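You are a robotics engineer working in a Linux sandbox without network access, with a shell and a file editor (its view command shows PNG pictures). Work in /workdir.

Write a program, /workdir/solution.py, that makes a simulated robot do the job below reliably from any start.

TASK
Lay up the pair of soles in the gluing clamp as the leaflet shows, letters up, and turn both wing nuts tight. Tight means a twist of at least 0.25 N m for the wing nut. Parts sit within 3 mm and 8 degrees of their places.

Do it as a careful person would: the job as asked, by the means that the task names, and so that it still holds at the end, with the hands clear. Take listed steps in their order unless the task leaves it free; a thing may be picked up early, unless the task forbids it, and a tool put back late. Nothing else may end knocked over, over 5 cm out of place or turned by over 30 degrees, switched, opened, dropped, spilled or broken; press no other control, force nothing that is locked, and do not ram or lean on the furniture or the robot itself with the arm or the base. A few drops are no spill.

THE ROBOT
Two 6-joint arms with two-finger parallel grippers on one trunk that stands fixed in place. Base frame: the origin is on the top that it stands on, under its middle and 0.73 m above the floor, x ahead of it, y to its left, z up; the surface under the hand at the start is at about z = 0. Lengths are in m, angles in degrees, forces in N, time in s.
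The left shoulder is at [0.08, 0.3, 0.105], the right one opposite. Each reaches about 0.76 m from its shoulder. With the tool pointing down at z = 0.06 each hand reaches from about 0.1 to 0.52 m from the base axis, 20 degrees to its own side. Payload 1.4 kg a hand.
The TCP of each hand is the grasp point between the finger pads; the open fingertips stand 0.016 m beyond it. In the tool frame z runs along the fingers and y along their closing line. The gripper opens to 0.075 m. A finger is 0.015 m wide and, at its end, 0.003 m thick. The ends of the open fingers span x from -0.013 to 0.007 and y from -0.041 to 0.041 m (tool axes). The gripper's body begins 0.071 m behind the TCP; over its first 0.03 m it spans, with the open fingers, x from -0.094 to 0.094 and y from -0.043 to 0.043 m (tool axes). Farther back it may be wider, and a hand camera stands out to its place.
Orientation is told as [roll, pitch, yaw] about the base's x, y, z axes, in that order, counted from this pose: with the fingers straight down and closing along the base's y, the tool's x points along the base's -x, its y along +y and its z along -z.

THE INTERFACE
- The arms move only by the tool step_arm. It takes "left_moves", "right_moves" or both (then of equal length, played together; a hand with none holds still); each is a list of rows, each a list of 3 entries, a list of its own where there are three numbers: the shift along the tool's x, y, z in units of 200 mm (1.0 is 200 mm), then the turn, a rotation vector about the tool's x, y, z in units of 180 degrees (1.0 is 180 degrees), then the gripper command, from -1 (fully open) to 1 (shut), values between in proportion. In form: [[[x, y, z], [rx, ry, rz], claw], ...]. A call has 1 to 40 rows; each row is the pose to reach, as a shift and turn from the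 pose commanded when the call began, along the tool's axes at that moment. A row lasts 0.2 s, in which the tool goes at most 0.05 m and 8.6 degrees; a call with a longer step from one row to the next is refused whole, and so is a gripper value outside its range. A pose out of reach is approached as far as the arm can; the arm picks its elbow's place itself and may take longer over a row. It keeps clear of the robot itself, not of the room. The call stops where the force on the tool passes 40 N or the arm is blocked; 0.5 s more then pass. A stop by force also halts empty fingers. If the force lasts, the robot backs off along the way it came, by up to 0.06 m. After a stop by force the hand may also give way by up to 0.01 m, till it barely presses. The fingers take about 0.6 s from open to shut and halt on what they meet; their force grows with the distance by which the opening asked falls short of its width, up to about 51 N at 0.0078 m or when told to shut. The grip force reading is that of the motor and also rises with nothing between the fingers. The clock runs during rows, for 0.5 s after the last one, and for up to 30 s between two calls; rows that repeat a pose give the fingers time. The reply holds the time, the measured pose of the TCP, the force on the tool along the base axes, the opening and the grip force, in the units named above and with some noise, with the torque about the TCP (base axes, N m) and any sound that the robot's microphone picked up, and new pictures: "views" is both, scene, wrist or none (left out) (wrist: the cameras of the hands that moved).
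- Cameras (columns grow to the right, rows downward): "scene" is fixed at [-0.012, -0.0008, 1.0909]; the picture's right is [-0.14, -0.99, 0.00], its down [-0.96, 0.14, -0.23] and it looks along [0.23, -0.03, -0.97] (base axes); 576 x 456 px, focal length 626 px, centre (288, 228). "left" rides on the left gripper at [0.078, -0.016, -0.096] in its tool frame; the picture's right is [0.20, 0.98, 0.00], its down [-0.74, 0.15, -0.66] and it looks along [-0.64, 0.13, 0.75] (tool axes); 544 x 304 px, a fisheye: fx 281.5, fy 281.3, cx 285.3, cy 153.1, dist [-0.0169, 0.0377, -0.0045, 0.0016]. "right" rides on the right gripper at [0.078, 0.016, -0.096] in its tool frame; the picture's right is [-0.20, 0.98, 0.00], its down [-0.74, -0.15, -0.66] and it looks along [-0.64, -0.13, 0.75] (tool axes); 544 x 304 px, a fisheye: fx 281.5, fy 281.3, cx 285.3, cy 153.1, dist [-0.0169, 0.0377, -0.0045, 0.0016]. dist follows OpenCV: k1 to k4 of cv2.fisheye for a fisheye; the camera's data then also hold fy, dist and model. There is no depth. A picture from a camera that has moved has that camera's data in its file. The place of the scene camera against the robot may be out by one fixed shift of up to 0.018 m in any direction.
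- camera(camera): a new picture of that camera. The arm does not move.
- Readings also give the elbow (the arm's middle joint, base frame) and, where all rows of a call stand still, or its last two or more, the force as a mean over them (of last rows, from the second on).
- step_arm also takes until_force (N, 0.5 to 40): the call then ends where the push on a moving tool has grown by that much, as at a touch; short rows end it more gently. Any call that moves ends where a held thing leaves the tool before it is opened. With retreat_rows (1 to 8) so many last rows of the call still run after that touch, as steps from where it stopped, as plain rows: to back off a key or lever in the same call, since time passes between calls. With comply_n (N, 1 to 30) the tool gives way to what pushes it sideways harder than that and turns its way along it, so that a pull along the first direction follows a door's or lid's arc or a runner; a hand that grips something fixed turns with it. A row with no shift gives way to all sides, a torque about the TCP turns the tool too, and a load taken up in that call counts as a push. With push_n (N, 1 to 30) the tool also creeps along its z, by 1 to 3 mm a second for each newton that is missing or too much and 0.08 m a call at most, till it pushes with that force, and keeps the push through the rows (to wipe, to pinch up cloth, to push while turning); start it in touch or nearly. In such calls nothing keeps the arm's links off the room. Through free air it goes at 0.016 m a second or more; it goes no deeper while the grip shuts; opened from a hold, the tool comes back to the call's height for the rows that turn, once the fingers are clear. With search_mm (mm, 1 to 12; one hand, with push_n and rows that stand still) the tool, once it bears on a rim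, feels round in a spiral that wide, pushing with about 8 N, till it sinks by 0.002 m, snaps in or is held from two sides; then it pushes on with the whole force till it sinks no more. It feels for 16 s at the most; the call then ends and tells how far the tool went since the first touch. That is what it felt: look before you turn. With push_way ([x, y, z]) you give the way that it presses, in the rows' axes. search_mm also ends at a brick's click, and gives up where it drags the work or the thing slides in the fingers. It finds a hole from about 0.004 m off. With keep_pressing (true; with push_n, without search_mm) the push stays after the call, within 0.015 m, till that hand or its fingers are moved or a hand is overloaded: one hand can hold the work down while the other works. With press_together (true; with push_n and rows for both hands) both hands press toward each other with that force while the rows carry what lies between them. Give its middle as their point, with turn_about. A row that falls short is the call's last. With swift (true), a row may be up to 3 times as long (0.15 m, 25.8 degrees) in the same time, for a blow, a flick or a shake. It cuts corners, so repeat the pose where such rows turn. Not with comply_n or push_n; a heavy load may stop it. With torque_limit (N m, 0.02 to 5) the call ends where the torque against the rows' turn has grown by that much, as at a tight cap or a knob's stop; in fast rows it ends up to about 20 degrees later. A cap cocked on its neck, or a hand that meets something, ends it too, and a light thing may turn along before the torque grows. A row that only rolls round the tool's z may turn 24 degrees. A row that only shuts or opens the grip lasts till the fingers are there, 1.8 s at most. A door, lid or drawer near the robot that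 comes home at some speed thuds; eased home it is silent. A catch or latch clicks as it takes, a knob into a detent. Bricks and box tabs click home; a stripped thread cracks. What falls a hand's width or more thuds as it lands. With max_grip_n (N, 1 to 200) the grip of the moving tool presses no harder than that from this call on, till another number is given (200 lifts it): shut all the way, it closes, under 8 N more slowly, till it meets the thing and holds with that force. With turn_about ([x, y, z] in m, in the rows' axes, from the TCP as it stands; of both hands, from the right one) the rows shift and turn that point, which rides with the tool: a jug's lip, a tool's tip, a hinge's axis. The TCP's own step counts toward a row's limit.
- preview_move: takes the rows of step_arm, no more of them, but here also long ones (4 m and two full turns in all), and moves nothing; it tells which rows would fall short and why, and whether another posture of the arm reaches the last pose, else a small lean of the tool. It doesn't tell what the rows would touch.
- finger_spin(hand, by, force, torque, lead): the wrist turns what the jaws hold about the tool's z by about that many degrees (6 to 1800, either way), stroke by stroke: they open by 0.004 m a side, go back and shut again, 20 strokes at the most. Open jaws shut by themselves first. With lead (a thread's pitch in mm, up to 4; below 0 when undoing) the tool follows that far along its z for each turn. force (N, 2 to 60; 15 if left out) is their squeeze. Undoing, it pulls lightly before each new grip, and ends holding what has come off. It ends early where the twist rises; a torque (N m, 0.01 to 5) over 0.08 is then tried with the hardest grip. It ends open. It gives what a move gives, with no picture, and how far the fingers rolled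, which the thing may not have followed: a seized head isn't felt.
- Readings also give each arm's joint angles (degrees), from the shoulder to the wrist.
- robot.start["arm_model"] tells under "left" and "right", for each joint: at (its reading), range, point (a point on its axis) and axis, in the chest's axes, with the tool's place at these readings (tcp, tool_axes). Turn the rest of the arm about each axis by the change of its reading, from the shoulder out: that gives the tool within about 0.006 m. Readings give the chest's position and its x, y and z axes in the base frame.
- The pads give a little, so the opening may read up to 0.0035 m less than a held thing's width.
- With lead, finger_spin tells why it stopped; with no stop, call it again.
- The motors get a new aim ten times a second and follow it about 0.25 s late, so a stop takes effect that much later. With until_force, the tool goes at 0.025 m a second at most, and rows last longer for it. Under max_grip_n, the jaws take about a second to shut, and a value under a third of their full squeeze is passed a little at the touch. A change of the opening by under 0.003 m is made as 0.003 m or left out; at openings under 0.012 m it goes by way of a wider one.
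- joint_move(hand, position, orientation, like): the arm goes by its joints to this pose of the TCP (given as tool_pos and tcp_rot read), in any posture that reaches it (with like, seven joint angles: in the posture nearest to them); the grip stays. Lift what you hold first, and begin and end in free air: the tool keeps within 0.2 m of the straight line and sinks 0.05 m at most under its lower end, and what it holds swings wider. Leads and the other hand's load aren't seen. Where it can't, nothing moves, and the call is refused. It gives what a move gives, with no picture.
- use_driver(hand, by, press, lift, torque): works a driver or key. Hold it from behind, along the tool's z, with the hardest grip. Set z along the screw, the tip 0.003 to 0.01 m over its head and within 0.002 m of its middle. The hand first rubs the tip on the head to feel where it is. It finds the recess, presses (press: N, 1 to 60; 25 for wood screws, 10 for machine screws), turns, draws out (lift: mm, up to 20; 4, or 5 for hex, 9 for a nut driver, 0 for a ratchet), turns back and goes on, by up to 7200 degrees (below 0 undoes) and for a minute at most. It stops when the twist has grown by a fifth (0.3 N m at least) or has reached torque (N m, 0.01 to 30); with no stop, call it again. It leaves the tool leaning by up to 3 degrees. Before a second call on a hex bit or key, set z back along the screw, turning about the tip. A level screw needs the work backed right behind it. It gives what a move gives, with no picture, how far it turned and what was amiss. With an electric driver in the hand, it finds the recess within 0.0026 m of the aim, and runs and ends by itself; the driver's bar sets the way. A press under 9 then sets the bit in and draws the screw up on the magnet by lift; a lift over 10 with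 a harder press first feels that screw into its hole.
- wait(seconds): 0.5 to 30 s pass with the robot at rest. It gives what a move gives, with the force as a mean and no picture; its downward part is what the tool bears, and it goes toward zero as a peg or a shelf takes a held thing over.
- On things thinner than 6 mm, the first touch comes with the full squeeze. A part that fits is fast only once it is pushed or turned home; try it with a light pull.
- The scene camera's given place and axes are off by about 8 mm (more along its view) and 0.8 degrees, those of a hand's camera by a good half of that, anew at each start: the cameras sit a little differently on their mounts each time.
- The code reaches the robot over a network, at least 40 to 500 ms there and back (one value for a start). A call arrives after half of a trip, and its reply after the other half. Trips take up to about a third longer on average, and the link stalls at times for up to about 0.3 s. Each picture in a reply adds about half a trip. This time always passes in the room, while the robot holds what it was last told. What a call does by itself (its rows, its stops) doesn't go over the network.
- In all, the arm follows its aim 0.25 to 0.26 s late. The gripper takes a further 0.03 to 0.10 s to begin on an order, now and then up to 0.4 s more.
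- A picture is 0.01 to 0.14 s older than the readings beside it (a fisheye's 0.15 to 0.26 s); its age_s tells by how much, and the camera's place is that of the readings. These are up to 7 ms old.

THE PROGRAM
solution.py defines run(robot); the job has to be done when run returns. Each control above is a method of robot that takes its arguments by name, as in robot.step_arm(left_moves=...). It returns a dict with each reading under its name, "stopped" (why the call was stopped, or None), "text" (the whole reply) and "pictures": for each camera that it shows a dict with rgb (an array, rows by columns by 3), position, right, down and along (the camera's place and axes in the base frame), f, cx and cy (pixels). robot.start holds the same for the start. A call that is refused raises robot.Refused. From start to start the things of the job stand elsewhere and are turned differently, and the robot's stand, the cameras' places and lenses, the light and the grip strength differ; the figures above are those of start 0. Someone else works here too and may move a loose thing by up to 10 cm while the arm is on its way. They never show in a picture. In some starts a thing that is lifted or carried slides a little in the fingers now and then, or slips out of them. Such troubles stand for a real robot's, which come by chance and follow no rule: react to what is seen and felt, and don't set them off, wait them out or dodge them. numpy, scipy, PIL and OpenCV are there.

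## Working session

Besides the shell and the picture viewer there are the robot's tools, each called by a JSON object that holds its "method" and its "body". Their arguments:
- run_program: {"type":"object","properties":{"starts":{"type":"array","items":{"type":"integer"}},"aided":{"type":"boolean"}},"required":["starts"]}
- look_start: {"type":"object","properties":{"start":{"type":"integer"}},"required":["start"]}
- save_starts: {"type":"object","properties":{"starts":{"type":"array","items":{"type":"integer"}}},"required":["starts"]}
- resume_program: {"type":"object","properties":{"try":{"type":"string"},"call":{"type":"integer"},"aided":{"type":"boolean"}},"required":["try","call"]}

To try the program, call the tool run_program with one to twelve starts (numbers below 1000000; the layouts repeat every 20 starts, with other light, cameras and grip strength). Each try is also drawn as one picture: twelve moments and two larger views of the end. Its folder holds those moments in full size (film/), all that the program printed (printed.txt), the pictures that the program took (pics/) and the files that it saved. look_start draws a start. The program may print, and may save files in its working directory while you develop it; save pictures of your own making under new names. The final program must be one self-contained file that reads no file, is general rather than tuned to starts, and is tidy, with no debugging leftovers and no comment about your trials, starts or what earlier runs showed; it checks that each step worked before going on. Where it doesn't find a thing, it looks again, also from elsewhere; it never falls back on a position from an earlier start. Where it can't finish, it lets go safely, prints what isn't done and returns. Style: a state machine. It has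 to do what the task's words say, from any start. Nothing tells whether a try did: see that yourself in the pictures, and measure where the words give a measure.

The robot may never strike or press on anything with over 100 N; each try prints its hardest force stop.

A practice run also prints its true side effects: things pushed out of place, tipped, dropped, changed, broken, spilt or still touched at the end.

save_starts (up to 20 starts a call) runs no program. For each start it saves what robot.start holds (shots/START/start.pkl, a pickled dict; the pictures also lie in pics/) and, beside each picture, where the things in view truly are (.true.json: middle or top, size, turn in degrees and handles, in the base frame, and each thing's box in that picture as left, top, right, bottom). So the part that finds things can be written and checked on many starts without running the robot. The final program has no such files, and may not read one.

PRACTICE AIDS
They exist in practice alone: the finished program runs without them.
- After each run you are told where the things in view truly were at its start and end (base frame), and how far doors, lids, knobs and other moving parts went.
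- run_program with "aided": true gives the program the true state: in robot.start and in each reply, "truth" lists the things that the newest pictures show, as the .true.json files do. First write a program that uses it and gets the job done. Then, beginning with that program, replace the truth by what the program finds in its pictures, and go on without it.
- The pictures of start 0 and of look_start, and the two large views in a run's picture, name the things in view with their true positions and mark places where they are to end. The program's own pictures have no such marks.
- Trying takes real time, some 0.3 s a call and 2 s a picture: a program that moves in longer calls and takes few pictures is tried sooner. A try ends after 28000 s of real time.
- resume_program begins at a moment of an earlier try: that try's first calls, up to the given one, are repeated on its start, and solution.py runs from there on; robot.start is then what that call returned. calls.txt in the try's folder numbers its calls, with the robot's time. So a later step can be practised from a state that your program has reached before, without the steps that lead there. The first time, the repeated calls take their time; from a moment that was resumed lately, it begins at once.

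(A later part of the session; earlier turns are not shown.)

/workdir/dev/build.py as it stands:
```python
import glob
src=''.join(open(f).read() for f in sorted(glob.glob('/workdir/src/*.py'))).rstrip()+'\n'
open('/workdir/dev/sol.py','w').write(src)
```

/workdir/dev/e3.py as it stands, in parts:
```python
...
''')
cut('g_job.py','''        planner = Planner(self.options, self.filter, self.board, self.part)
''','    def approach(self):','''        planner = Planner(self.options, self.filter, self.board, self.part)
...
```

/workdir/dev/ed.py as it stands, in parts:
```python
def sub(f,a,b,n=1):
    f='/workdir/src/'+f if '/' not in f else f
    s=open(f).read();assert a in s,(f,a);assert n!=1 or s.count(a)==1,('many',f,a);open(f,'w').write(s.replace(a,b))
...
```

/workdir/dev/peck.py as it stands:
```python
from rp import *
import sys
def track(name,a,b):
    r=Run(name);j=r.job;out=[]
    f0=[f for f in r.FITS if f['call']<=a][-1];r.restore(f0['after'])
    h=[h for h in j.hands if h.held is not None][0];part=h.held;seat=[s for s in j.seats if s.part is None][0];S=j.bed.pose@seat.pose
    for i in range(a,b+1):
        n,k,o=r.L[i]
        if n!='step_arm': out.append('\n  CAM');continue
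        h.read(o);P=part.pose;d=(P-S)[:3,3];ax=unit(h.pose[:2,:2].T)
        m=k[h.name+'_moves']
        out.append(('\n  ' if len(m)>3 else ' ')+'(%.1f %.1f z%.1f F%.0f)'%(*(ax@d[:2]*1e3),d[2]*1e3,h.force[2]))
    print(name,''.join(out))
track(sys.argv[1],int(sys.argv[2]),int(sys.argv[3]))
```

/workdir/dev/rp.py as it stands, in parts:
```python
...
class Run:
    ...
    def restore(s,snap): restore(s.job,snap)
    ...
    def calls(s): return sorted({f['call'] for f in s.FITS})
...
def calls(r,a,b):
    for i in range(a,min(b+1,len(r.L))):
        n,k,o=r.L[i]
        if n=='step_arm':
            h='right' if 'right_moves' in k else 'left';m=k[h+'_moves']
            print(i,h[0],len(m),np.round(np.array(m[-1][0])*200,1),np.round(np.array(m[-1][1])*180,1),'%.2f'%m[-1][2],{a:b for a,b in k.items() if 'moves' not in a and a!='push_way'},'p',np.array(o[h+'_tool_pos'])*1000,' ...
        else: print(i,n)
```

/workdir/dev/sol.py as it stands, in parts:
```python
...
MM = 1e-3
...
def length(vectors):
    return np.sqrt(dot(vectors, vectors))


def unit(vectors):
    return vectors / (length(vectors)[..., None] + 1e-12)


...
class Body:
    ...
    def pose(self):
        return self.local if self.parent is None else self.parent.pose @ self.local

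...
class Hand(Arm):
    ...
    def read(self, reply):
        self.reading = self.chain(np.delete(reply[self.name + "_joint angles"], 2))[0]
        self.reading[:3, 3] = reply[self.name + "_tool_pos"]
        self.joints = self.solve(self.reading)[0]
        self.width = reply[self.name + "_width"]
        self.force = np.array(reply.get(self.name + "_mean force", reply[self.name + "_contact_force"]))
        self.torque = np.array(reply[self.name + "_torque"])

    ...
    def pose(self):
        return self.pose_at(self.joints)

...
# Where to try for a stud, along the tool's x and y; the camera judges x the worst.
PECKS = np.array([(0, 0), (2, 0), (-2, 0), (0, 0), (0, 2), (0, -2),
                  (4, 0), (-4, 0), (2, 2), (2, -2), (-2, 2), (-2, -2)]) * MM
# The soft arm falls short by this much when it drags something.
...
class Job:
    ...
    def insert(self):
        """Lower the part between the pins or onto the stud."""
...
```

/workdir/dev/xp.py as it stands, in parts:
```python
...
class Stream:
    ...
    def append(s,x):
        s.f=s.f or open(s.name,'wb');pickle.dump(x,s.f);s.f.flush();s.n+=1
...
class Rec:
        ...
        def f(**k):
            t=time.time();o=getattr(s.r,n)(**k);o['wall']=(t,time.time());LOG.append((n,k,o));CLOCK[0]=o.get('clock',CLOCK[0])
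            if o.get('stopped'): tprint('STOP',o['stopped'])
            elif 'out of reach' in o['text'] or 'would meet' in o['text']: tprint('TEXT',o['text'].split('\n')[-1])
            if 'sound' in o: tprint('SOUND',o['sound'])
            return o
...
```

```bash
cd /workdir; cat dev/xp.py
```

```text
import os; os.environ['OMP_NUM_THREADS']=os.environ['OPENBLAS_NUM_THREADS']='1'
import sys; sys.path.insert(0,'/workdir/dev')
from truth import *
cv2.setNumThreads(1)
import sol,time,traceback,glob
class Stream:
    def __init__(s,name): s.name,s.n,s.f=name,0,None
    def append(s,x):
        s.f=s.f or open(s.name,'wb');pickle.dump(x,s.f);s.f.flush();s.n+=1
    def extend(s,xs): [s.append(x) for x in xs]
    def __len__(s): return s.n
def unstream(name):
    out=[]
    with open(name,'rb') as f:
        try:
            while 1: out.append(pickle.load(f))
        except (EOFError,pickle.UnpicklingError): pass
    return out[0] if len(out)==1 and isinstance(out[0],list) else out
LOG=Stream('log.pkl');FITS=Stream('fits.pkl');CLOCK=[0]
TR=[]
def tprint(*a):
    if not TR: TR.append(open('trace.txt','w'))
    print('[%d]'%(len(LOG)-1),*a,flush=True,file=TR[0])
def _note(*a):
    a=[('%.2f'%x if isinstance(x,float) else x) for x in a]
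    tprint('##',*a)
    if a[0]!='Step:' and a[0][0].isupper(): print('[%d]'%(len(LOG)-1),*a)
sol.note=_note
class Rec:
    def __init__(s,r): s.r=r; s.start=r.start; s.Refused=r.Refused
    def __getattr__(s,n):
        def f(**k):
            t=time.time();o=getattr(s.r,n)(**k);o['wall']=(t,time.time());LOG.append((n,k,o));CLOCK[0]=o.get('clock',CLOCK[0])
            if o.get('stopped'): tprint('STOP',o['stopped'])
            elif 'out of reach' in o['text'] or 'would meet' in o['text']: tprint('TEXT',o['text'].split('\n')[-1])
            if 'sound' in o: tprint('SOUND',o['sound'])
            return o
        return f
def snapshot(job):
    F=job.filter
    return dict(errors=[h.errors.copy() for h in job.hands],joints=[h.joints.copy() for h in job.hands],width=[h.width for h in job.hands],gain=[h.gain for h in job.hands],cov=F.covariance.astype(np.float32),
      bodies=[(None if b.parent is None else 'bed' if b.parent is job.bed else b.parent.name,None if b.local is None else b.local.copy()) for b in F.bodies],
      seats=[None if s.part is None else job.parts.index(s.part) for s in job.seats],reading=[h.reading.copy() for h in job.hands],claw=[h.claw for h in job.hands])
def restore(j,snap):
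    F=j.filter
    for i,(h,e,q,w,g) in enumerate(zip(j.hands,snap['errors'],snap['joints'],snap['width'],snap['gain'])):
        h.errors,h.joints,h.width,h.gain,h.held=e.copy(),q,w,g,None
        if 'reading' in snap: h.reading,h.claw=snap['reading'][i],snap['claw'][i];h.aim=h.reading
    par={None:None,'bed':j.bed,'board':j.board,'left':j.hands[0],'right':j.hands[1]}
    for b,(p,l) in zip(F.bodies,snap['bodies']):
        b.parent,b.local=par[p],l;b.prisms=build(b.kind,b.side)
        if b.parent in j.hands:
            b.parent.held=b
            if b.kind in FOAM: b.prisms=build(b.kind,b.side,min(1,b.parent.width/.051))
    F.covariance=snap['cov'].astype(float);F.covariance+=1e-12*np.eye(F.size)
    for st,i in zip(j.seats,snap['seats']): st.part=None if i is None else j.parts[i]
    if j.board.local is not None: F.furniture=furniture(j.board)
STEPS={}
def instrument(job):
    F=job.filter;obs=F.observe
    def observe(view,bodies,needed=.5):
        snap=snapshot(job);b=bodies[0];p0=b.pose;c0=view.camera;view.edges=None
        q=obs(view,bodies,needed);d=between(inverse(c0)@p0,inverse(view.camera)@b.pose)
        if view.anchor is not None or getattr(job,'now','')=='survey':
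            if q>.55 and view.anchor is not None and job.now!='survey': tprint('   cand',b.name,'q%.2f'%q,fmt(b.pose))
            return q
        FITS.append(dict(call=len(LOG)-1,hand=view.hand.name,bodies=[F.bodies.index(x) for x in bodies],q=q,before=snap,after=snapshot(job)))
        t='%s q%.2f n%d d%.1fmm %.1fdeg'%(b.name,q,0 if view.edges is None else len(view.edges.points),length(d[:3])*1e3,length(d[3:]))
        if b is not job.bed:
            if job.seat and b.parent is not None and job.bed.known and length((job.bed.pose@job.seat.pose-b.pose)[:2,3])<.03: t+=' seat'+fmt(inverse(job.bed.pose@job.seat.pose)@b.pose)
            else: t+=' '+fmt(b.pose)
        tprint(' fit',t);return q
    F.observe=observe
    def run(state=None):
        state=state or job.survey;t0=time.time()
        job.leg=job.leg or Leg(job.hands[0],None,None)
        while state is not None:
            name=job.now=state.__name__
            if name=='choose': STEPS[len(LOG)-1]=snapshot(job);tprint('t=%.0f wall %.0f'%(CLOCK[0],time.time()-t0))
            if name=='regrip': h=job.leg.hand;tprint('## stroke',job.strokes,'%.0f z %.1f'%(job.turned,(h.pose-job.place@job.first)[2,3]*1e3),h.torque,h.force)
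            state=state()
            if name=='choose' and job.seat: tprint('## Step:',job.seat.name)
            if name=='tighten': h=job.leg.hand;tprint('## tighten',job.strokes,'%.0f'%job.turned,h.torque,h.force)
            if name=='survey' and job.bed.known: tprint('survey: bed',fmt(job.bed.pose),'board',fmt(job.board.pose),*['\n     %s %s'%(p.name,fmt(p.pose) if p.known else 'LOST') for p in job.parts if p not in job.laid])
            if name=='plan' and job.leg and state.__name__ in('approach','carry'):
                l=job.leg;tprint('leg',l.hand.name,'final' if l.final else 'relay','grasp',fmt(l.grasp.pose@DOWN),'to',fmt(l.target))
            elif name=='grip': tprint('grip width %.1f'%(job.leg.hand.width*1e3),'inhand',job.part.parent in job.hands and fmt(inverse(job.part.local)@DOWN))
            elif (name,state and state.__name__) not in(('approach','grip'),('choose','plan'),('carry','insert'),('carry','set_down'),('insert','check'),('run_down','regrip'),('regrip','run_down'),('check','choose')): tprint(name,'->',state and state.__name__)
        tprint('wall %.0fs'%(time.time()-t0),'clock',CLOCK[0],'cpu %.0f'%time.process_time())
    job.run=run
def save(): pickle.dump(STEPS,open('steps.pkl','wb'))
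def aided_survey(job,truth):
    B=bodies_of(truth);free=list(job.filter.bodies);F=job.filter
    for b,p in B:
        m=[x for x in free if (x.kind,x.side)==(b.kind,b.side)][0];free.remove(m)
        F.put(m,None,p,doubt(1,.2,.05,.5) if m in(job.bed,job.board) else doubt(3,.3,.2,2))
    F.furniture=furniture(job.board)
    for h in job.hands:
        for x,y,yaw,pitch in ((.39,.30,0,-8),(.24,.32,0,0),(.24,.14,-20,0),(.38,.14,-20,-15),(.26,.10,-90,0))+(((.24,.48,10,0),(.38,.46,10,-12)) if h.side<0 else ()):
            T=tool_at((x,y*h.side,.135),yaw*h.side,pitch)
            job.go(h,job.hover(h,T,0));v=job.look(h);F.observe_fingers(v)
    return job.choose
class Dummy:
    def __init__(s,start): s.start=start
def main(robot,patch=None,resume=None):
    r=Rec(robot);state=None
    if resume:
        d=glob.glob('/workdir/runs/%s*'%resume[0])[0];start=unstream(d+'/log.pkl')[0][2]
        job=Job(Dummy(start));job.rig.robot=r;restore(job,pickle.load(open(d+'/steps.pkl','rb'))[resume[1]])
        LOG.append(('start',{},start));LOG.extend([('old',{},{})]*resume[1]);state=job.choose
    else: LOG.append(('start',{},r.start));job=Job(r)
    instrument(job)
    try:
        if patch: patch(job,r)
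        job.run(state)
    except Exception: traceback.print_exc()
    finally: save()

def mid(robot,name,call,body):
    """resume in the middle of a step, from the snapshot of the fit at that call"""
    r=Rec(robot);d=glob.glob('/workdir/runs/%s*'%name)[0];L=unstream(d+'/log.pkl');start=L[0][2]
    job=Job(Dummy(start));job.rig.robot=r;restore(job,[f for f in unstream(d+'/fits.pkl') if f['call']==call][-1]['after'])
    LOG.append(('start',{},start));LOG.extend([('old',{},{})]*call);del L
    instrument(job);job.now='mid'
    job.seat=next((s for s in job.seats if s.part is None),None)
    try: body(job,r)
    except Exception: traceback.print_exc()
    finally: save()

def drops(prob,kinds=None,near=.15,again=0.):
    """practice only: let parts fall during a carry, to have fallen parts to recover"""
    def patch(job,r):
        rng=np.random.default_rng(int(r.start['pictures']['left']['rgb'].sum()));done=set();real=Rec.__getattr__(r,'step_arm')
        def step_arm(**k):
            hand=job.leg.hand;key=hand.name+'_moves'
            if job.now=='carry' and hand.held is not None and key in k and len(k[key])>=7 and job.seat not in done and (kinds is None or job.part.kind in kinds):
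                rows=k[key];P=np.array([(hand.pose@nudged(np.eye(4),np.r_[np.array(x[0])*.2,np.array(x[1])*180])@job.part.local)[:3,3] for x in rows])
                ok=[i for i in range(2,len(rows)-1) if length((P[i-1]-job.bed.pose[:3,3])[:2])<near]
                if ok:
                    if rng.random()>=again: done.add(job.seat)
                    if rng.random()<prob:
                        i=int(rng.choice(ok));w=min(1,max(-1,1-2*(hand.width+.012)/.075))
                        rows=[[a,b,w if n>=i else c] for n,(a,b,c) in enumerate(rows[:i+2])]
                        real(**{**k,key:rows});o=real(**{key:[[[0,0,0],[0,0,0],1]]*2})
                        tprint('DROP',job.part.name,'at bed',np.round(carry(inverse(job.bed.pose),P[i-1])*1e3))
                        o=dict(o);o['stopped']='the held thing left the tool';return o
            return real(**k)
        r.step_arm=step_arm
    return patch

def after_drop(pose,index=None,hand=1,searches=0,steps=1):
    """body for mid(): look for the fallen part round a place and go on for some steps"""
    def body(job,r):
        part=[p for p in job.parts if p.local is None][0] if index is None else job.parts[index]
        job.filter.put(part,job.board,pose,doubt(5,5,5,5));job.choose();job.part=part;job.leg=Leg(job.hands[hand],None,None);job.searches=searches
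        real=job.choose;n=[0]
        def choose():
            n[0]+=1
            return job.finish if n[0]>=steps else real()
        job.choose=choose;job.run(job.search)
    return body
```

```bash
cd /workdir/dev; export OMP_NUM_THREADS=1 OPENBLAS_NUM_THREADS=1; sed -n 335,400p ../runs/034_start324/trace.txt; python3 peck.py 034_start324 568 614; python3 peck.py 034_start324 620 661;  python3 peck.py 034_start324 690 710
```

```text
[555]  fit bed q0.65 n261 d1.0mm 0.2deg
[555]  fit nut q0.88 n50 d0.1mm 0.3deg (416.7 -0.9 22.5 | yaw 147.5 tilt 0.4)
[560] set_down -> plan
[560] leg right final grasp (-0.0 0.0 18.5 | yaw 0.0 tilt 0.0) to (248.5 -123.3 83.4 | yaw 107.4 tilt 0.3)
[562]  fit bed q0.68 n376 d2.3mm 0.3deg
[562]  fit nut q0.90 n62 d1.1mm 0.3deg (417.0 -0.3 9.4 | yaw 148.1 tilt 0.1)
[564]  fit bed q0.71 n294 d1.4mm 0.2deg
[564]  fit nut q0.72 n58 d0.3mm 0.3deg (417.1 -0.6 9.5 | yaw 147.8 tilt 0.1)
[569]  fit nut q0.60 n57 d0.7mm 0.2deg (418.2 -0.8 27.6 | yaw 147.7 tilt 0.2)
[569]  fit nut q0.64 n56 d1.3mm 1.1deg (418.6 -1.2 27.7 | yaw 147.5 tilt 1.0)
[569] grip width 15.7 inhand (0.2 -0.3 19.4 | yaw 0.1 tilt 0.2)
[571]  fit bed q0.72 n381 d1.3mm 0.6deg
[571]  fit nut q0.18 n67 d0.0mm 0.0deg seat(-1.1 -0.6 17.9 | yaw 19.6 tilt 0.3)
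[571]  fit nut q0.25 n64 d0.0mm 0.0deg seat(-1.1 -0.6 17.9 | yaw 19.6 tilt 0.3)
[573]  fit bed q0.80 n376 d0.3mm 0.1deg
[573]  fit nut q0.15 n68 d0.0mm 0.0deg seat(-0.4 0.2 13.0 | yaw 19.9 tilt 0.2)
[573]  fit nut q0.27 n67 d0.0mm 0.0deg seat(-0.4 0.2 13.0 | yaw 19.9 tilt 0.2)
[614]  fit bed q0.80 n380 d1.3mm 0.3deg
[614]  fit nut q0.16 n70 d0.0mm 0.0deg seat(3.2 -0.0 8.4 | yaw 19.7 tilt 0.6)
[614]  fit nut q0.24 n67 d0.0mm 0.0deg seat(3.2 -0.0 8.4 | yaw 19.7 tilt 0.6)
[614] ## The nut did not go down into its place
[615] insert -> plan
[615] leg right final grasp (0.2 -0.3 21.4 | yaw 0.0 tilt 0.1) to (248.0 -123.3 83.4 | yaw 107.3 tilt 0.3)
[617]  fit bed q0.77 n397 d0.5mm 0.2deg
[617]  fit nut q0.19 n68 d0.0mm 0.0deg seat(1.0 -0.4 15.7 | yaw 19.7 tilt 0.1)
[617]  fit nut q0.27 n66 d0.0mm 0.0deg seat(1.0 -0.4 15.7 | yaw 19.7 tilt 0.1)
[619]  fit bed q0.80 n393 d0.5mm 0.1deg
[619]  fit nut q0.18 n73 d0.0mm 0.0deg seat(-0.1 0.4 12.6 | yaw 19.6 tilt 0.4)
[619]  fit nut q0.26 n58 d0.0mm 0.0deg seat(-0.1 0.4 12.6 | yaw 19.6 tilt 0.4)
[661]  fit bed q0.78 n386 d1.5mm 0.2deg
[661]  fit nut q0.17 n69 d0.0mm 0.0deg seat(2.2 -0.2 8.3 | yaw 20.1 tilt 0.1)
[661]  fit nut q0.25 n57 d0.0mm 0.0deg seat(2.2 -0.2 8.3 | yaw 20.1 tilt 0.1)
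[661] ## The nut did not go down into its place
[662] insert -> plan
[662] leg right relay grasp (0.2 -0.3 21.4 | yaw 0.0 tilt 0.1) to (271.0 5.9 9.8 | yaw -2.2 tilt 0.1)
[664]  fit bed q0.77 n435 d0.8mm 0.2deg
[664]  fit nut q0.86 n57 d0.3mm 0.3deg (271.7 6.7 24.9 | yaw -2.2 tilt 0.3)
[666]  fit bed q0.76 n394 d0.4mm 0.1deg
[666]  fit nut q0.84 n57 d0.1mm 0.1deg (270.7 5.7 20.3 | yaw -2.2 tilt 0.5)
[671] set_down -> plan
[671] leg right final grasp (-0.0 0.0 18.5 | yaw 0.0 tilt 0.0) to (247.9 -123.8 83.4 | yaw 107.3 tilt 0.3)
[673]  fit bed q0.86 n687 d0.9mm 0.2deg
[673]  fit nut q0.97 n61 d2.8mm 0.2deg (273.7 5.1 9.9 | yaw -2.3 tilt 0.2)
[675]  fit bed q0.81 n448 d0.9mm 0.2deg
[675]  fit nut q0.90 n63 d0.4mm 0.4deg (273.4 4.8 10.1 | yaw -2.0 tilt 0.2)
[680]  fit nut q0.88 n57 d0.4mm 1.1deg (274.3 5.5 28.8 | yaw -1.9 tilt 1.1)
[680] grip width 15.7 inhand (0.4 0.1 18.2 | yaw -0.1 tilt 0.9)
[682]  fit bed q0.79 n392 d1.1mm 0.2deg
[682]  fit nut q0.24 n71 d0.0mm 0.0deg seat(-1.1 1.0 16.5 | yaw 19.6 tilt 0.2)
[682]  fit nut q0.23 n69 d0.0mm 0.0deg seat(-1.1 1.0 16.5 | yaw 19.6 tilt 0.2)
[684]  fit bed q0.80 n385 d0.4mm 0.1deg
[684]  fit nut q0.22 n69 d0.0mm 0.0deg seat(-1.1 1.6 13.0 | yaw 19.7 tilt 0.2)
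[684]  fit nut q0.22 n68 d0.0mm 0.0deg seat(-1.1 1.6 13.0 | yaw 19.7 tilt 0.2)
[710]  fit bed q0.74 n378 d1.5mm 0.1deg
[710]  fit nut q0.21 n62 d0.0mm 0.0deg seat(-0.2 1.3 0.4 | yaw 20.0 tilt 0.1)
[710]  fit nut q0.24 n51 d0.0mm 0.0deg seat(-0.2 1.3 0.4 | yaw 20.0 tilt 0.1)
[710] insert -> start_thread
[710] start_thread -> run_down
[711] ## stroke 0 180 z -0.8 [-0.15  0.13  0.07] [3.8 0.  8.1]
[717] ## stroke 1 180 z -3.3 [-0.22  0.24  0.03] [2.9 1.1 6.5]
[722] ## stroke 2 180 z -3.0 [0.   0.17 0.08] [3.9 3.  0.5]
[725]  fit bed q0.69 n421 d1.7mm 0.4deg
[729] ## stroke 3 180 z -2.0 [-0.31  0.18  0.09] [3.  2.5 1.7]
[735] ## stroke 4 180 z -1.6 [-0.39  0.33  0.07] [4.1 3.7 0. ]
[741] ## stroke 5 180 z -3.8 [-0.16  0.09  0.05] [ 2.1  2.1 -0.8]
[744]  fit bed q0.69 n419 d1.8mm 0.5deg
034_start324  (-0.4 0.0 z10.0 F1)
  (-0.1 0.4 z8.5 F4) (-0.1 0.4 z8.2 F8)
  (2.3 0.4 z10.7 F1) (2.4 0.4 z8.7 F1) (2.4 0.5 z8.2 F7)
  (-1.0 0.4 z10.6 F0) (-1.7 0.3 z9.1 F1) (-1.3 0.3 z8.4 F5) (-1.6 0.0 z7.5 F10)
  (-0.5 0.4 z9.9 F1) (0.3 0.6 z8.5 F3) (0.0 0.7 z8.2 F6) (0.3 1.0 z7.5 F13)
  (0.1 2.2 z9.4 F1) (-0.3 3.2 z8.3 F4) (-0.5 3.3 z8.1 F6) (0.4 3.0 z7.7 F12)
  (-0.6 -1.0 z8.7 F1) (-0.3 -1.2 z8.3 F4) (-0.2 -1.0 z7.9 F9)
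  (3.3 2.3 z9.9 F2) (3.6 1.5 z8.7 F1) (3.7 1.4 z8.1 F7)
  (-3.7 0.6 z10.3 F0) (-3.4 0.5 z8.9 F1) (-3.7 0.7 z8.1 F6)
  (1.2 4.7 z9.6 F1) (2.3 3.9 z8.7 F-1) (2.5 3.4 z8.3 F2) (2.3 3.5 z8.1 F8)
  (1.4 -1.3 z10.1 F0) (1.6 -1.3 z8.0 F4) (2.1 -1.5 z7.9 F7)
  (-1.9 3.1 z9.4 F0) (-1.9 3.0 z8.7 F-0) (-1.5 2.9 z8.2 F8)
  (-1.4 -1.3 z9.9 F0) (-2.3 -0.9 z8.1 F1) (-2.3 -0.9 z8.0 F4) (-1.8 -1.0 z7.6 F10)
  CAM
034_start324 
  (2.4 -0.3 z7.2 F1) (2.5 -0.3 z5.8 F5) (2.3 0.0 z5.4 F10)
  (-1.4 0.2 z6.1 F0) (-1.9 0.4 z5.6 F1) (-1.4 0.5 z5.3 F3) (-1.3 0.2 z4.8 F12)
  (1.2 1.2 z6.4 F1) (1.3 1.2 z5.5 F1) (1.5 1.1 z5.3 F6)
  (0.5 2.0 z7.3 F1) (0.5 2.9 z5.4 F1) (0.2 3.1 z5.2 F6) (1.0 2.6 z5.0 F12)
  (0.4 -1.3 z6.8 F-1) (0.9 -0.6 z4.7 F1) (0.7 -1.1 z4.4 F0) (0.9 -1.3 z2.2 F2) (1.1 -1.4 z0.5 F3) (1.1 -1.4 z0.2 F10)
  CAMTraceback (most recent call last):
  File "/workdir/dev/peck.py", line 14, in <module>
    track(sys.argv[1],int(sys.argv[2]),int(sys.argv[3]))
    ~~~~~^^^^^^^^^^^^^^^^^^^^^^^^^^^^^^^^^^^^^^^^^^^^^^^
  File "/workdir/dev/peck.py", line 6, in track
    h=[h for h in j.hands if h.held is not None][0];part=h.held;seat=[s for s in j.seats if s.part is None][0];S=j.bed.pose@seat.pose
      ~~~~~~~~~~~~~~~~~~~~~~~~~~~~~~~~~~~~~~~~~~^^^
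IndexError: list index out of range
```

View /workdir/runs/034_start324/film.png

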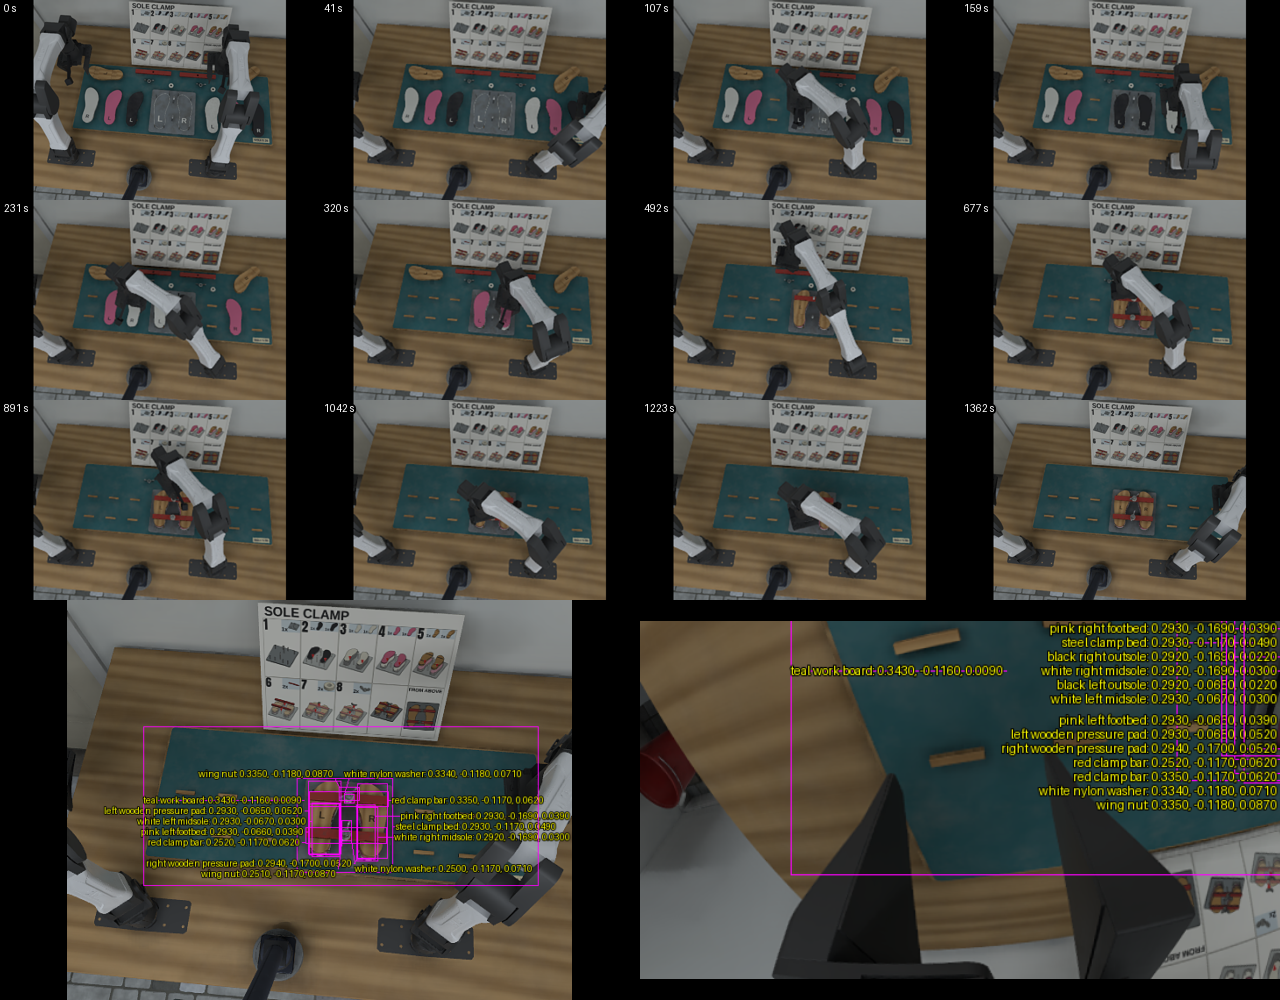

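```bash
cd /workdir/dev; export OMP_NUM_THREADS=1 OPENBLAS_NUM_THREADS=1; cat rp.py | head -40; cat > peck2.py <<'EOF'
from rp import *
import sys,glob,re
for d in sorted(glob.glob('/workdir/runs/03[04]_*')):
    name=d.split('/')[-1]
    try: r=Run(name)
    except Exception as e: print(name,e);continue
    j=r.job;T=open(d+'/trace.txt').read()
    ends=[int(m.group(1)) for m in re.finditer(r'\[(\d+)\] insert -> start_thread',T)]
    out=[]
    for b in ends:
        f0=[f for f in r.FITS if f['call']<b][-1];r.restore(f0['after']);a=f0['call']
        h=[h for h in j.hands if h.held is not None][0];part=h.held;seat=[s for s in j.seats if s.part is None][0];S=j.bed.pose@seat.pose
        n=0
        for i in range(a+1,b+1):
            nm,k,o=r.L[i]
            if nm!='step_arm': continue
            h.read(o);n+=len(k[h.name+'_moves'])>3
        dd=(part.pose-S)[:3,3];ax=unit(h.pose[:2,:2].T)
        out.append('%s (%.1f %.1f z%.1f) n%d'%(h.name[0],*(ax@dd[:2]*1e3),dd[2]*1e3,n))
    print(name,' | '.join(out),flush=True)
    del r
EOF
python3 peck2.py
```

```text
from truth import *
from replay import crop,wire,sheet
import glob
from xp import restore,unstream
class Dummy:
    def __init__(s,start): s.start=start
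class Run:
    def __init__(s,name):
        s.dir=glob.glob('/workdir/runs/%s*'%name)[0]
        s.L=unstream(s.dir+'/log.pkl');s.FITS=unstream(s.dir+'/fits.pkl')
        s.job=Job(Dummy(s.L[0][2]))
    def restore(s,snap): restore(s.job,snap)
    def view(s,call,when='after',k=-1):
        f=[f for f in s.FITS if f['call']==call][k];s.restore(f[when]);s.f=f
        h=s.job.hands[f['hand']=='right'];return View(h,s.L[call][2]['pictures'][h.name])
    def calls(s): return sorted({f['call'] for f in s.FITS})
def topview(v,frame,z,lo,hi,res=.0004,gain=1.5):
    xs=np.arange(hi[0],lo[0],-res);ys=np.arange(hi[1],lo[1],-res);G=np.stack([*np.meshgrid(xs,ys,indexing='ij'),np.full((len(xs),len(ys)),z)],-1)
    im=pick_up(v.image,v.project(v.camera,carry(frame,G)))
    im=np.clip(im*gain,0,255).astype(np.uint8)
    for x in np.arange(np.ceil(lo[0]*100),hi[0]*100): 
        r=int((hi[0]-x/100)/res);cv2.line(im,(0,r),(6,r),(255,255,0));cv2.putText(im,'%d'%(x*10),(8,r+3),0,.3,(255,255,0))
    for y in np.arange(np.ceil(lo[1]*100),hi[1]*100):
        c=int((hi[1]-y/100)/res);cv2.line(im,(c,0),(c,6),(255,255,0))
        if y%2==0: cv2.putText(im,'%d'%(y*10),(c-10,16),0,.3,(255,255,0))
    return im
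def overlay(r,call,scale=2):
    v=r.view(call);es=[]
    for f in [f for f in r.FITS if f['call']==call]:
        B=[r.job.filter.bodies[i] for i in f['bodies']]
        if any(b.local is None for b in B): continue
        e=body_edges(v,B,r.job.filter.solids(B))
        if len(e.points)==0: continue
        e.match(3);o,w=e.nearest(np.zeros(len(e.points)),1);e.fits=(w>0)&(abs(o)<1);es.append(e)
    return draw(v,es,scale)
def calls(r,a,b):
    for i in range(a,min(b+1,len(r.L))):
        n,k,o=r.L[i]
        if n=='step_arm':
            h='right' if 'right_moves' in k else 'left';m=k[h+'_moves']
030_start200 r (0.7 -0.1 z0.5) n1 | r (2.2 -0.0 z2.6) n2
030_start201 
030_start202 
030_start203 r (0.5 -0.7 z-0.0) n1
030_start205 
030_start206 
030_start207 
030_start208 
030_start209 
030_start210 
030_start211 r (2.5 -1.2 z0.3) n10 | r (2.7 -0.0 z3.3) n2
030_start212 
034_start320 r (1.8 -0.0 z1.0) n2 | r (2.9 0.0 z2.8) n2
034_start322 r (0.9 -0.2 z-0.3) n1 | r (0.9 -0.6 z-0.3) n1
034_start323 r (2.3 -0.2 z0.9) n2 | r (1.1 -0.6 z0.9) n6
034_start324 r (-0.4 -0.2 z0.8) n4 | r (1.1 -1.4 z0.2) n6
034_start325 r (2.6 -0.7 z0.8) n2 | r (2.2 -0.2 z2.8) n2
034_start326 r (1.0 0.4 z0.9) n1 | r (0.5 0.4 z0.9) n1
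034_start327 r (-0.4 -0.0 z-0.4) n1 | r (0.2 0.0 z1.3) n1
034_start328 r (0.1 -0.5 z0.3) n1 | r (1.8 0.3 z3.8) n2
034_start329 l (0.3 0.3 z0.3) n1 | r (2.9 0.4 z2.1) n2
034_start330 r (0.3 -1.1 z0.2) n1 | r (0.2 -0.3 z0.7) n1
034_start335 r (1.9 0.4 z1.7) n2 | r (1.1 -0.1 z0.7) n2
034_start339 r (1.0 0.1 z1.5) n1 | r (0.3 1.2 z2.3) n7
```

```bash
cd /workdir/dev; export OMP_NUM_THREADS=1 OPENBLAS_NUM_THREADS=1; cat > peck3.py <<'EOF'
from rp import *
import sys,glob,re
for d in sorted(glob.glob('/workdir/runs/%s*'%sys.argv[1])):
    name=d.split('/')[-1]
    try: r=Run(name)
    except Exception as e: print(name,e);continue
    j=r.job;out={}
    calls_=r.calls()
    for a,b in zip(calls_,calls_[1:]):
        f0=[f for f in r.FITS if f['call']==a][-1];r.restore(f0['after'])
        hs=[h for h in j.hands if h.held is not None]
        if not hs or hs[0].held.side or not j.bed.known: continue
        h=hs[0];part=h.held;seat=[s for s in j.seats if s.part is None][0];S=j.bed.pose@seat.pose
        if length((part.pose-S)[:2,3])>.005 or b-a<4: continue
        n=0;res=None
        for i in range(a+1,b):
            nm,k,o=r.L[i]
            if nm!='step_arm' or h.name+'_moves' not in k: continue
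            m=k[h.name+'_moves']
            if len(m)>20: break
            h.read(o);dd=(part.pose-S)[:3,3];ax=unit(h.pose[:2,:2].T)
            if dd[2]<seat.rise-9e-3 and res is None: res=(*(ax@dd[:2]*1e3),i-a)
        out.setdefault(part.kind,[]).append('(%.1f %.1f c%d)'%res if res else 'none c%d'%(b-a))
    print(name,' | '.join(k+' '+' '.join(v) for k,v in out.items()),flush=True)
    del r
EOF
python3 peck3.py 034
```

```text
034_start320 bar (1.3 0.9 c7) (-0.4 0.2 c1) (0.9 0.4 c10) | washer (0.1 0.4 c7) (-1.0 -0.5 c6) | nut none c11 none c14 none c10 none c14
034_start322 bar (-0.3 -0.6 c7) (-1.1 -0.4 c1) (3.1 2.2 c30) (0.4 0.6 c1) | washer (0.9 1.2 c11) (-0.2 1.7 c6) | nut (0.9 -0.2 c7) none c15 (0.9 -0.6 c7) none c14
034_start323 bar (-2.0 -0.5 c16) (1.7 0.1 c1) (-0.0 -0.3 c6) (0.8 0.7 c1) | washer (-0.3 0.4 c6) (-0.3 0.3 c6) | nut none c12 none c14 none c25 none c14
034_start324 bar (-0.1 -0.5 c6) (1.4 -0.8 c1) (3.0 -0.9 c42) (-2.8 -0.6 c1) | washer (-1.0 0.2 c5) (-0.5 1.4 c7) | nut none c18 none c15 none c41 none c42 none c26 none c15
034_start325 bar (-0.7 -0.5 c7) (2.8 -0.7 c1) (3.8 1.5 c32) (-1.3 -1.1 c1) | washer (1.2 -0.3 c7) (-0.1 0.1 c6) | nut none c11 none c15 none c10 none c14
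034_start326 bar (0.5 -0.9 c6) (1.5 -0.8 c1) (-0.9 -0.1 c6) (0.5 0.0 c1) | washer (-0.9 -1.0 c7) (1.8 -0.2 c10) | nut none c8 none c14 none c8 none c15
034_start327 bar (1.9 -0.2 c11) (-0.2 -0.6 c1) (0.5 0.1 c6) (-1.6 0.7 c1) | washer (-1.0 0.0 c7) (-0.1 1.1 c7) | nut (-0.4 -0.0 c6) none c14 none c7 none c14
034_start328 bar (-0.2 0.0 c7) (0.9 -1.1 c1) (1.9 1.0 c11) (-1.5 -0.0 c1) | washer (-1.5 0.2 c6) (0.0 -0.9 c6) | nut none c8 none c15 none c10 none c15
034_start329 bar (0.0 0.9 c6) (-0.3 -0.9 c1) (-0.7 -0.0 c7) (1.5 0.2 c1) | washer (-1.2 -0.3 c7) (-0.3 -0.1 c7) | nut none c8 none c14 none c11 none c14
034_start330 bar (0.3 0.4 c7) (1.2 1.0 c1) (0.1 0.5 c6) (-1.2 -1.0 c1) | washer (-0.4 0.3 c6) (-0.1 0.3 c6) | nut (0.3 -1.1 c7) none c15 none c8 none c14
034_start335 bar (-0.1 -0.2 c7) (1.4 -0.3 c1) (-0.6 1.0 c6) (-1.8 -0.9 c1) | washer (-0.1 -0.2 c7) (-0.2 0.1 c6) | nut none c11 none c14 none c11 none c15
034_start339 bar (0.4 -0.7 c6) (-1.5 0.9 c1) (0.2 0.8 c6) (2.3 -0.1 c1) | washer (0.4 0.0 c6) (0.3 0.4 c6) | nut none c7 none c14 none c34 none c15
```

```bash
cd /workdir; cat > tmp/e1.py <<'EOF'
import sys; sys.path.insert(0,'/workdir/dev')
from ed import *
sub('g_job.py','''PECKS = np.array([(0, 0), (2, 0), (-2, 0), (0, 0), (0, 2), (0, -2),
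                  (4, 0), (-4, 0), (2, 2), (2, -2), (-2, 2), (-2, -2)]) * MM''',
'''PECKS = np.array([(0, 0), (2, 0), (-2, 0), (1, -1), (1, 1), (0, 0), (-1, -1), (-1, 1), (3, -1), (3, 1),
                  (4, 0), (-4, 0), (0, -2), (0, 2), (2, -2), (2, 2)]) * (MM, 1.7 * MM)''')
EOF
cat dev/ed.py; python3 tmp/e1.py && python3 dev/build.py && diff dev/sol.py bak/solution_033.py; cp -r src bak/src_1230_1000; cp dev/sol.py solution.py; cp dev/sol.py bak/solution_035.py; python3 -c "import solution; print(solution.PECKS.shape)"; grep -n "open(\|pickle\|sys\.\|os\." solution.py
```

```text
def sub(f,a,b,n=1):
    f='/workdir/src/'+f if '/' not in f else f
    s=open(f).read();assert a in s,(f,a);assert n!=1 or s.count(a)==1,('many',f,a);open(f,'w').write(s.replace(a,b))
def cut(f,a,b,new):
    """replace from the start of a up to (not including) b"""
    f='/workdir/src/'+f if '/' not in f else f
    s=open(f).read();i=s.index(a);j=s.index(b,i+1) if b else len(s);open(f,'w').write(s[:i]+new+s[j:])
1350,1351c1350,1351
< PECKS = np.array([(0, 0), (2, 0), (-2, 0), (1, -1), (1, 1), (0, 0), (-1, -1), (-1, 1), (3, -1), (3, 1),
<                   (4, 0), (-4, 0), (0, -2), (0, 2), (2, -2), (2, 2)]) * (MM, 1.7 * MM)
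---
> PECKS = np.array([(0, 0), (2, 0), (-2, 0), (0, 0), (0, 2), (0, -2),
>                   (4, 0), (-4, 0), (2, 2), (2, -2), (-2, 2), (-2, -2)]) * MM
(16, 2)
```

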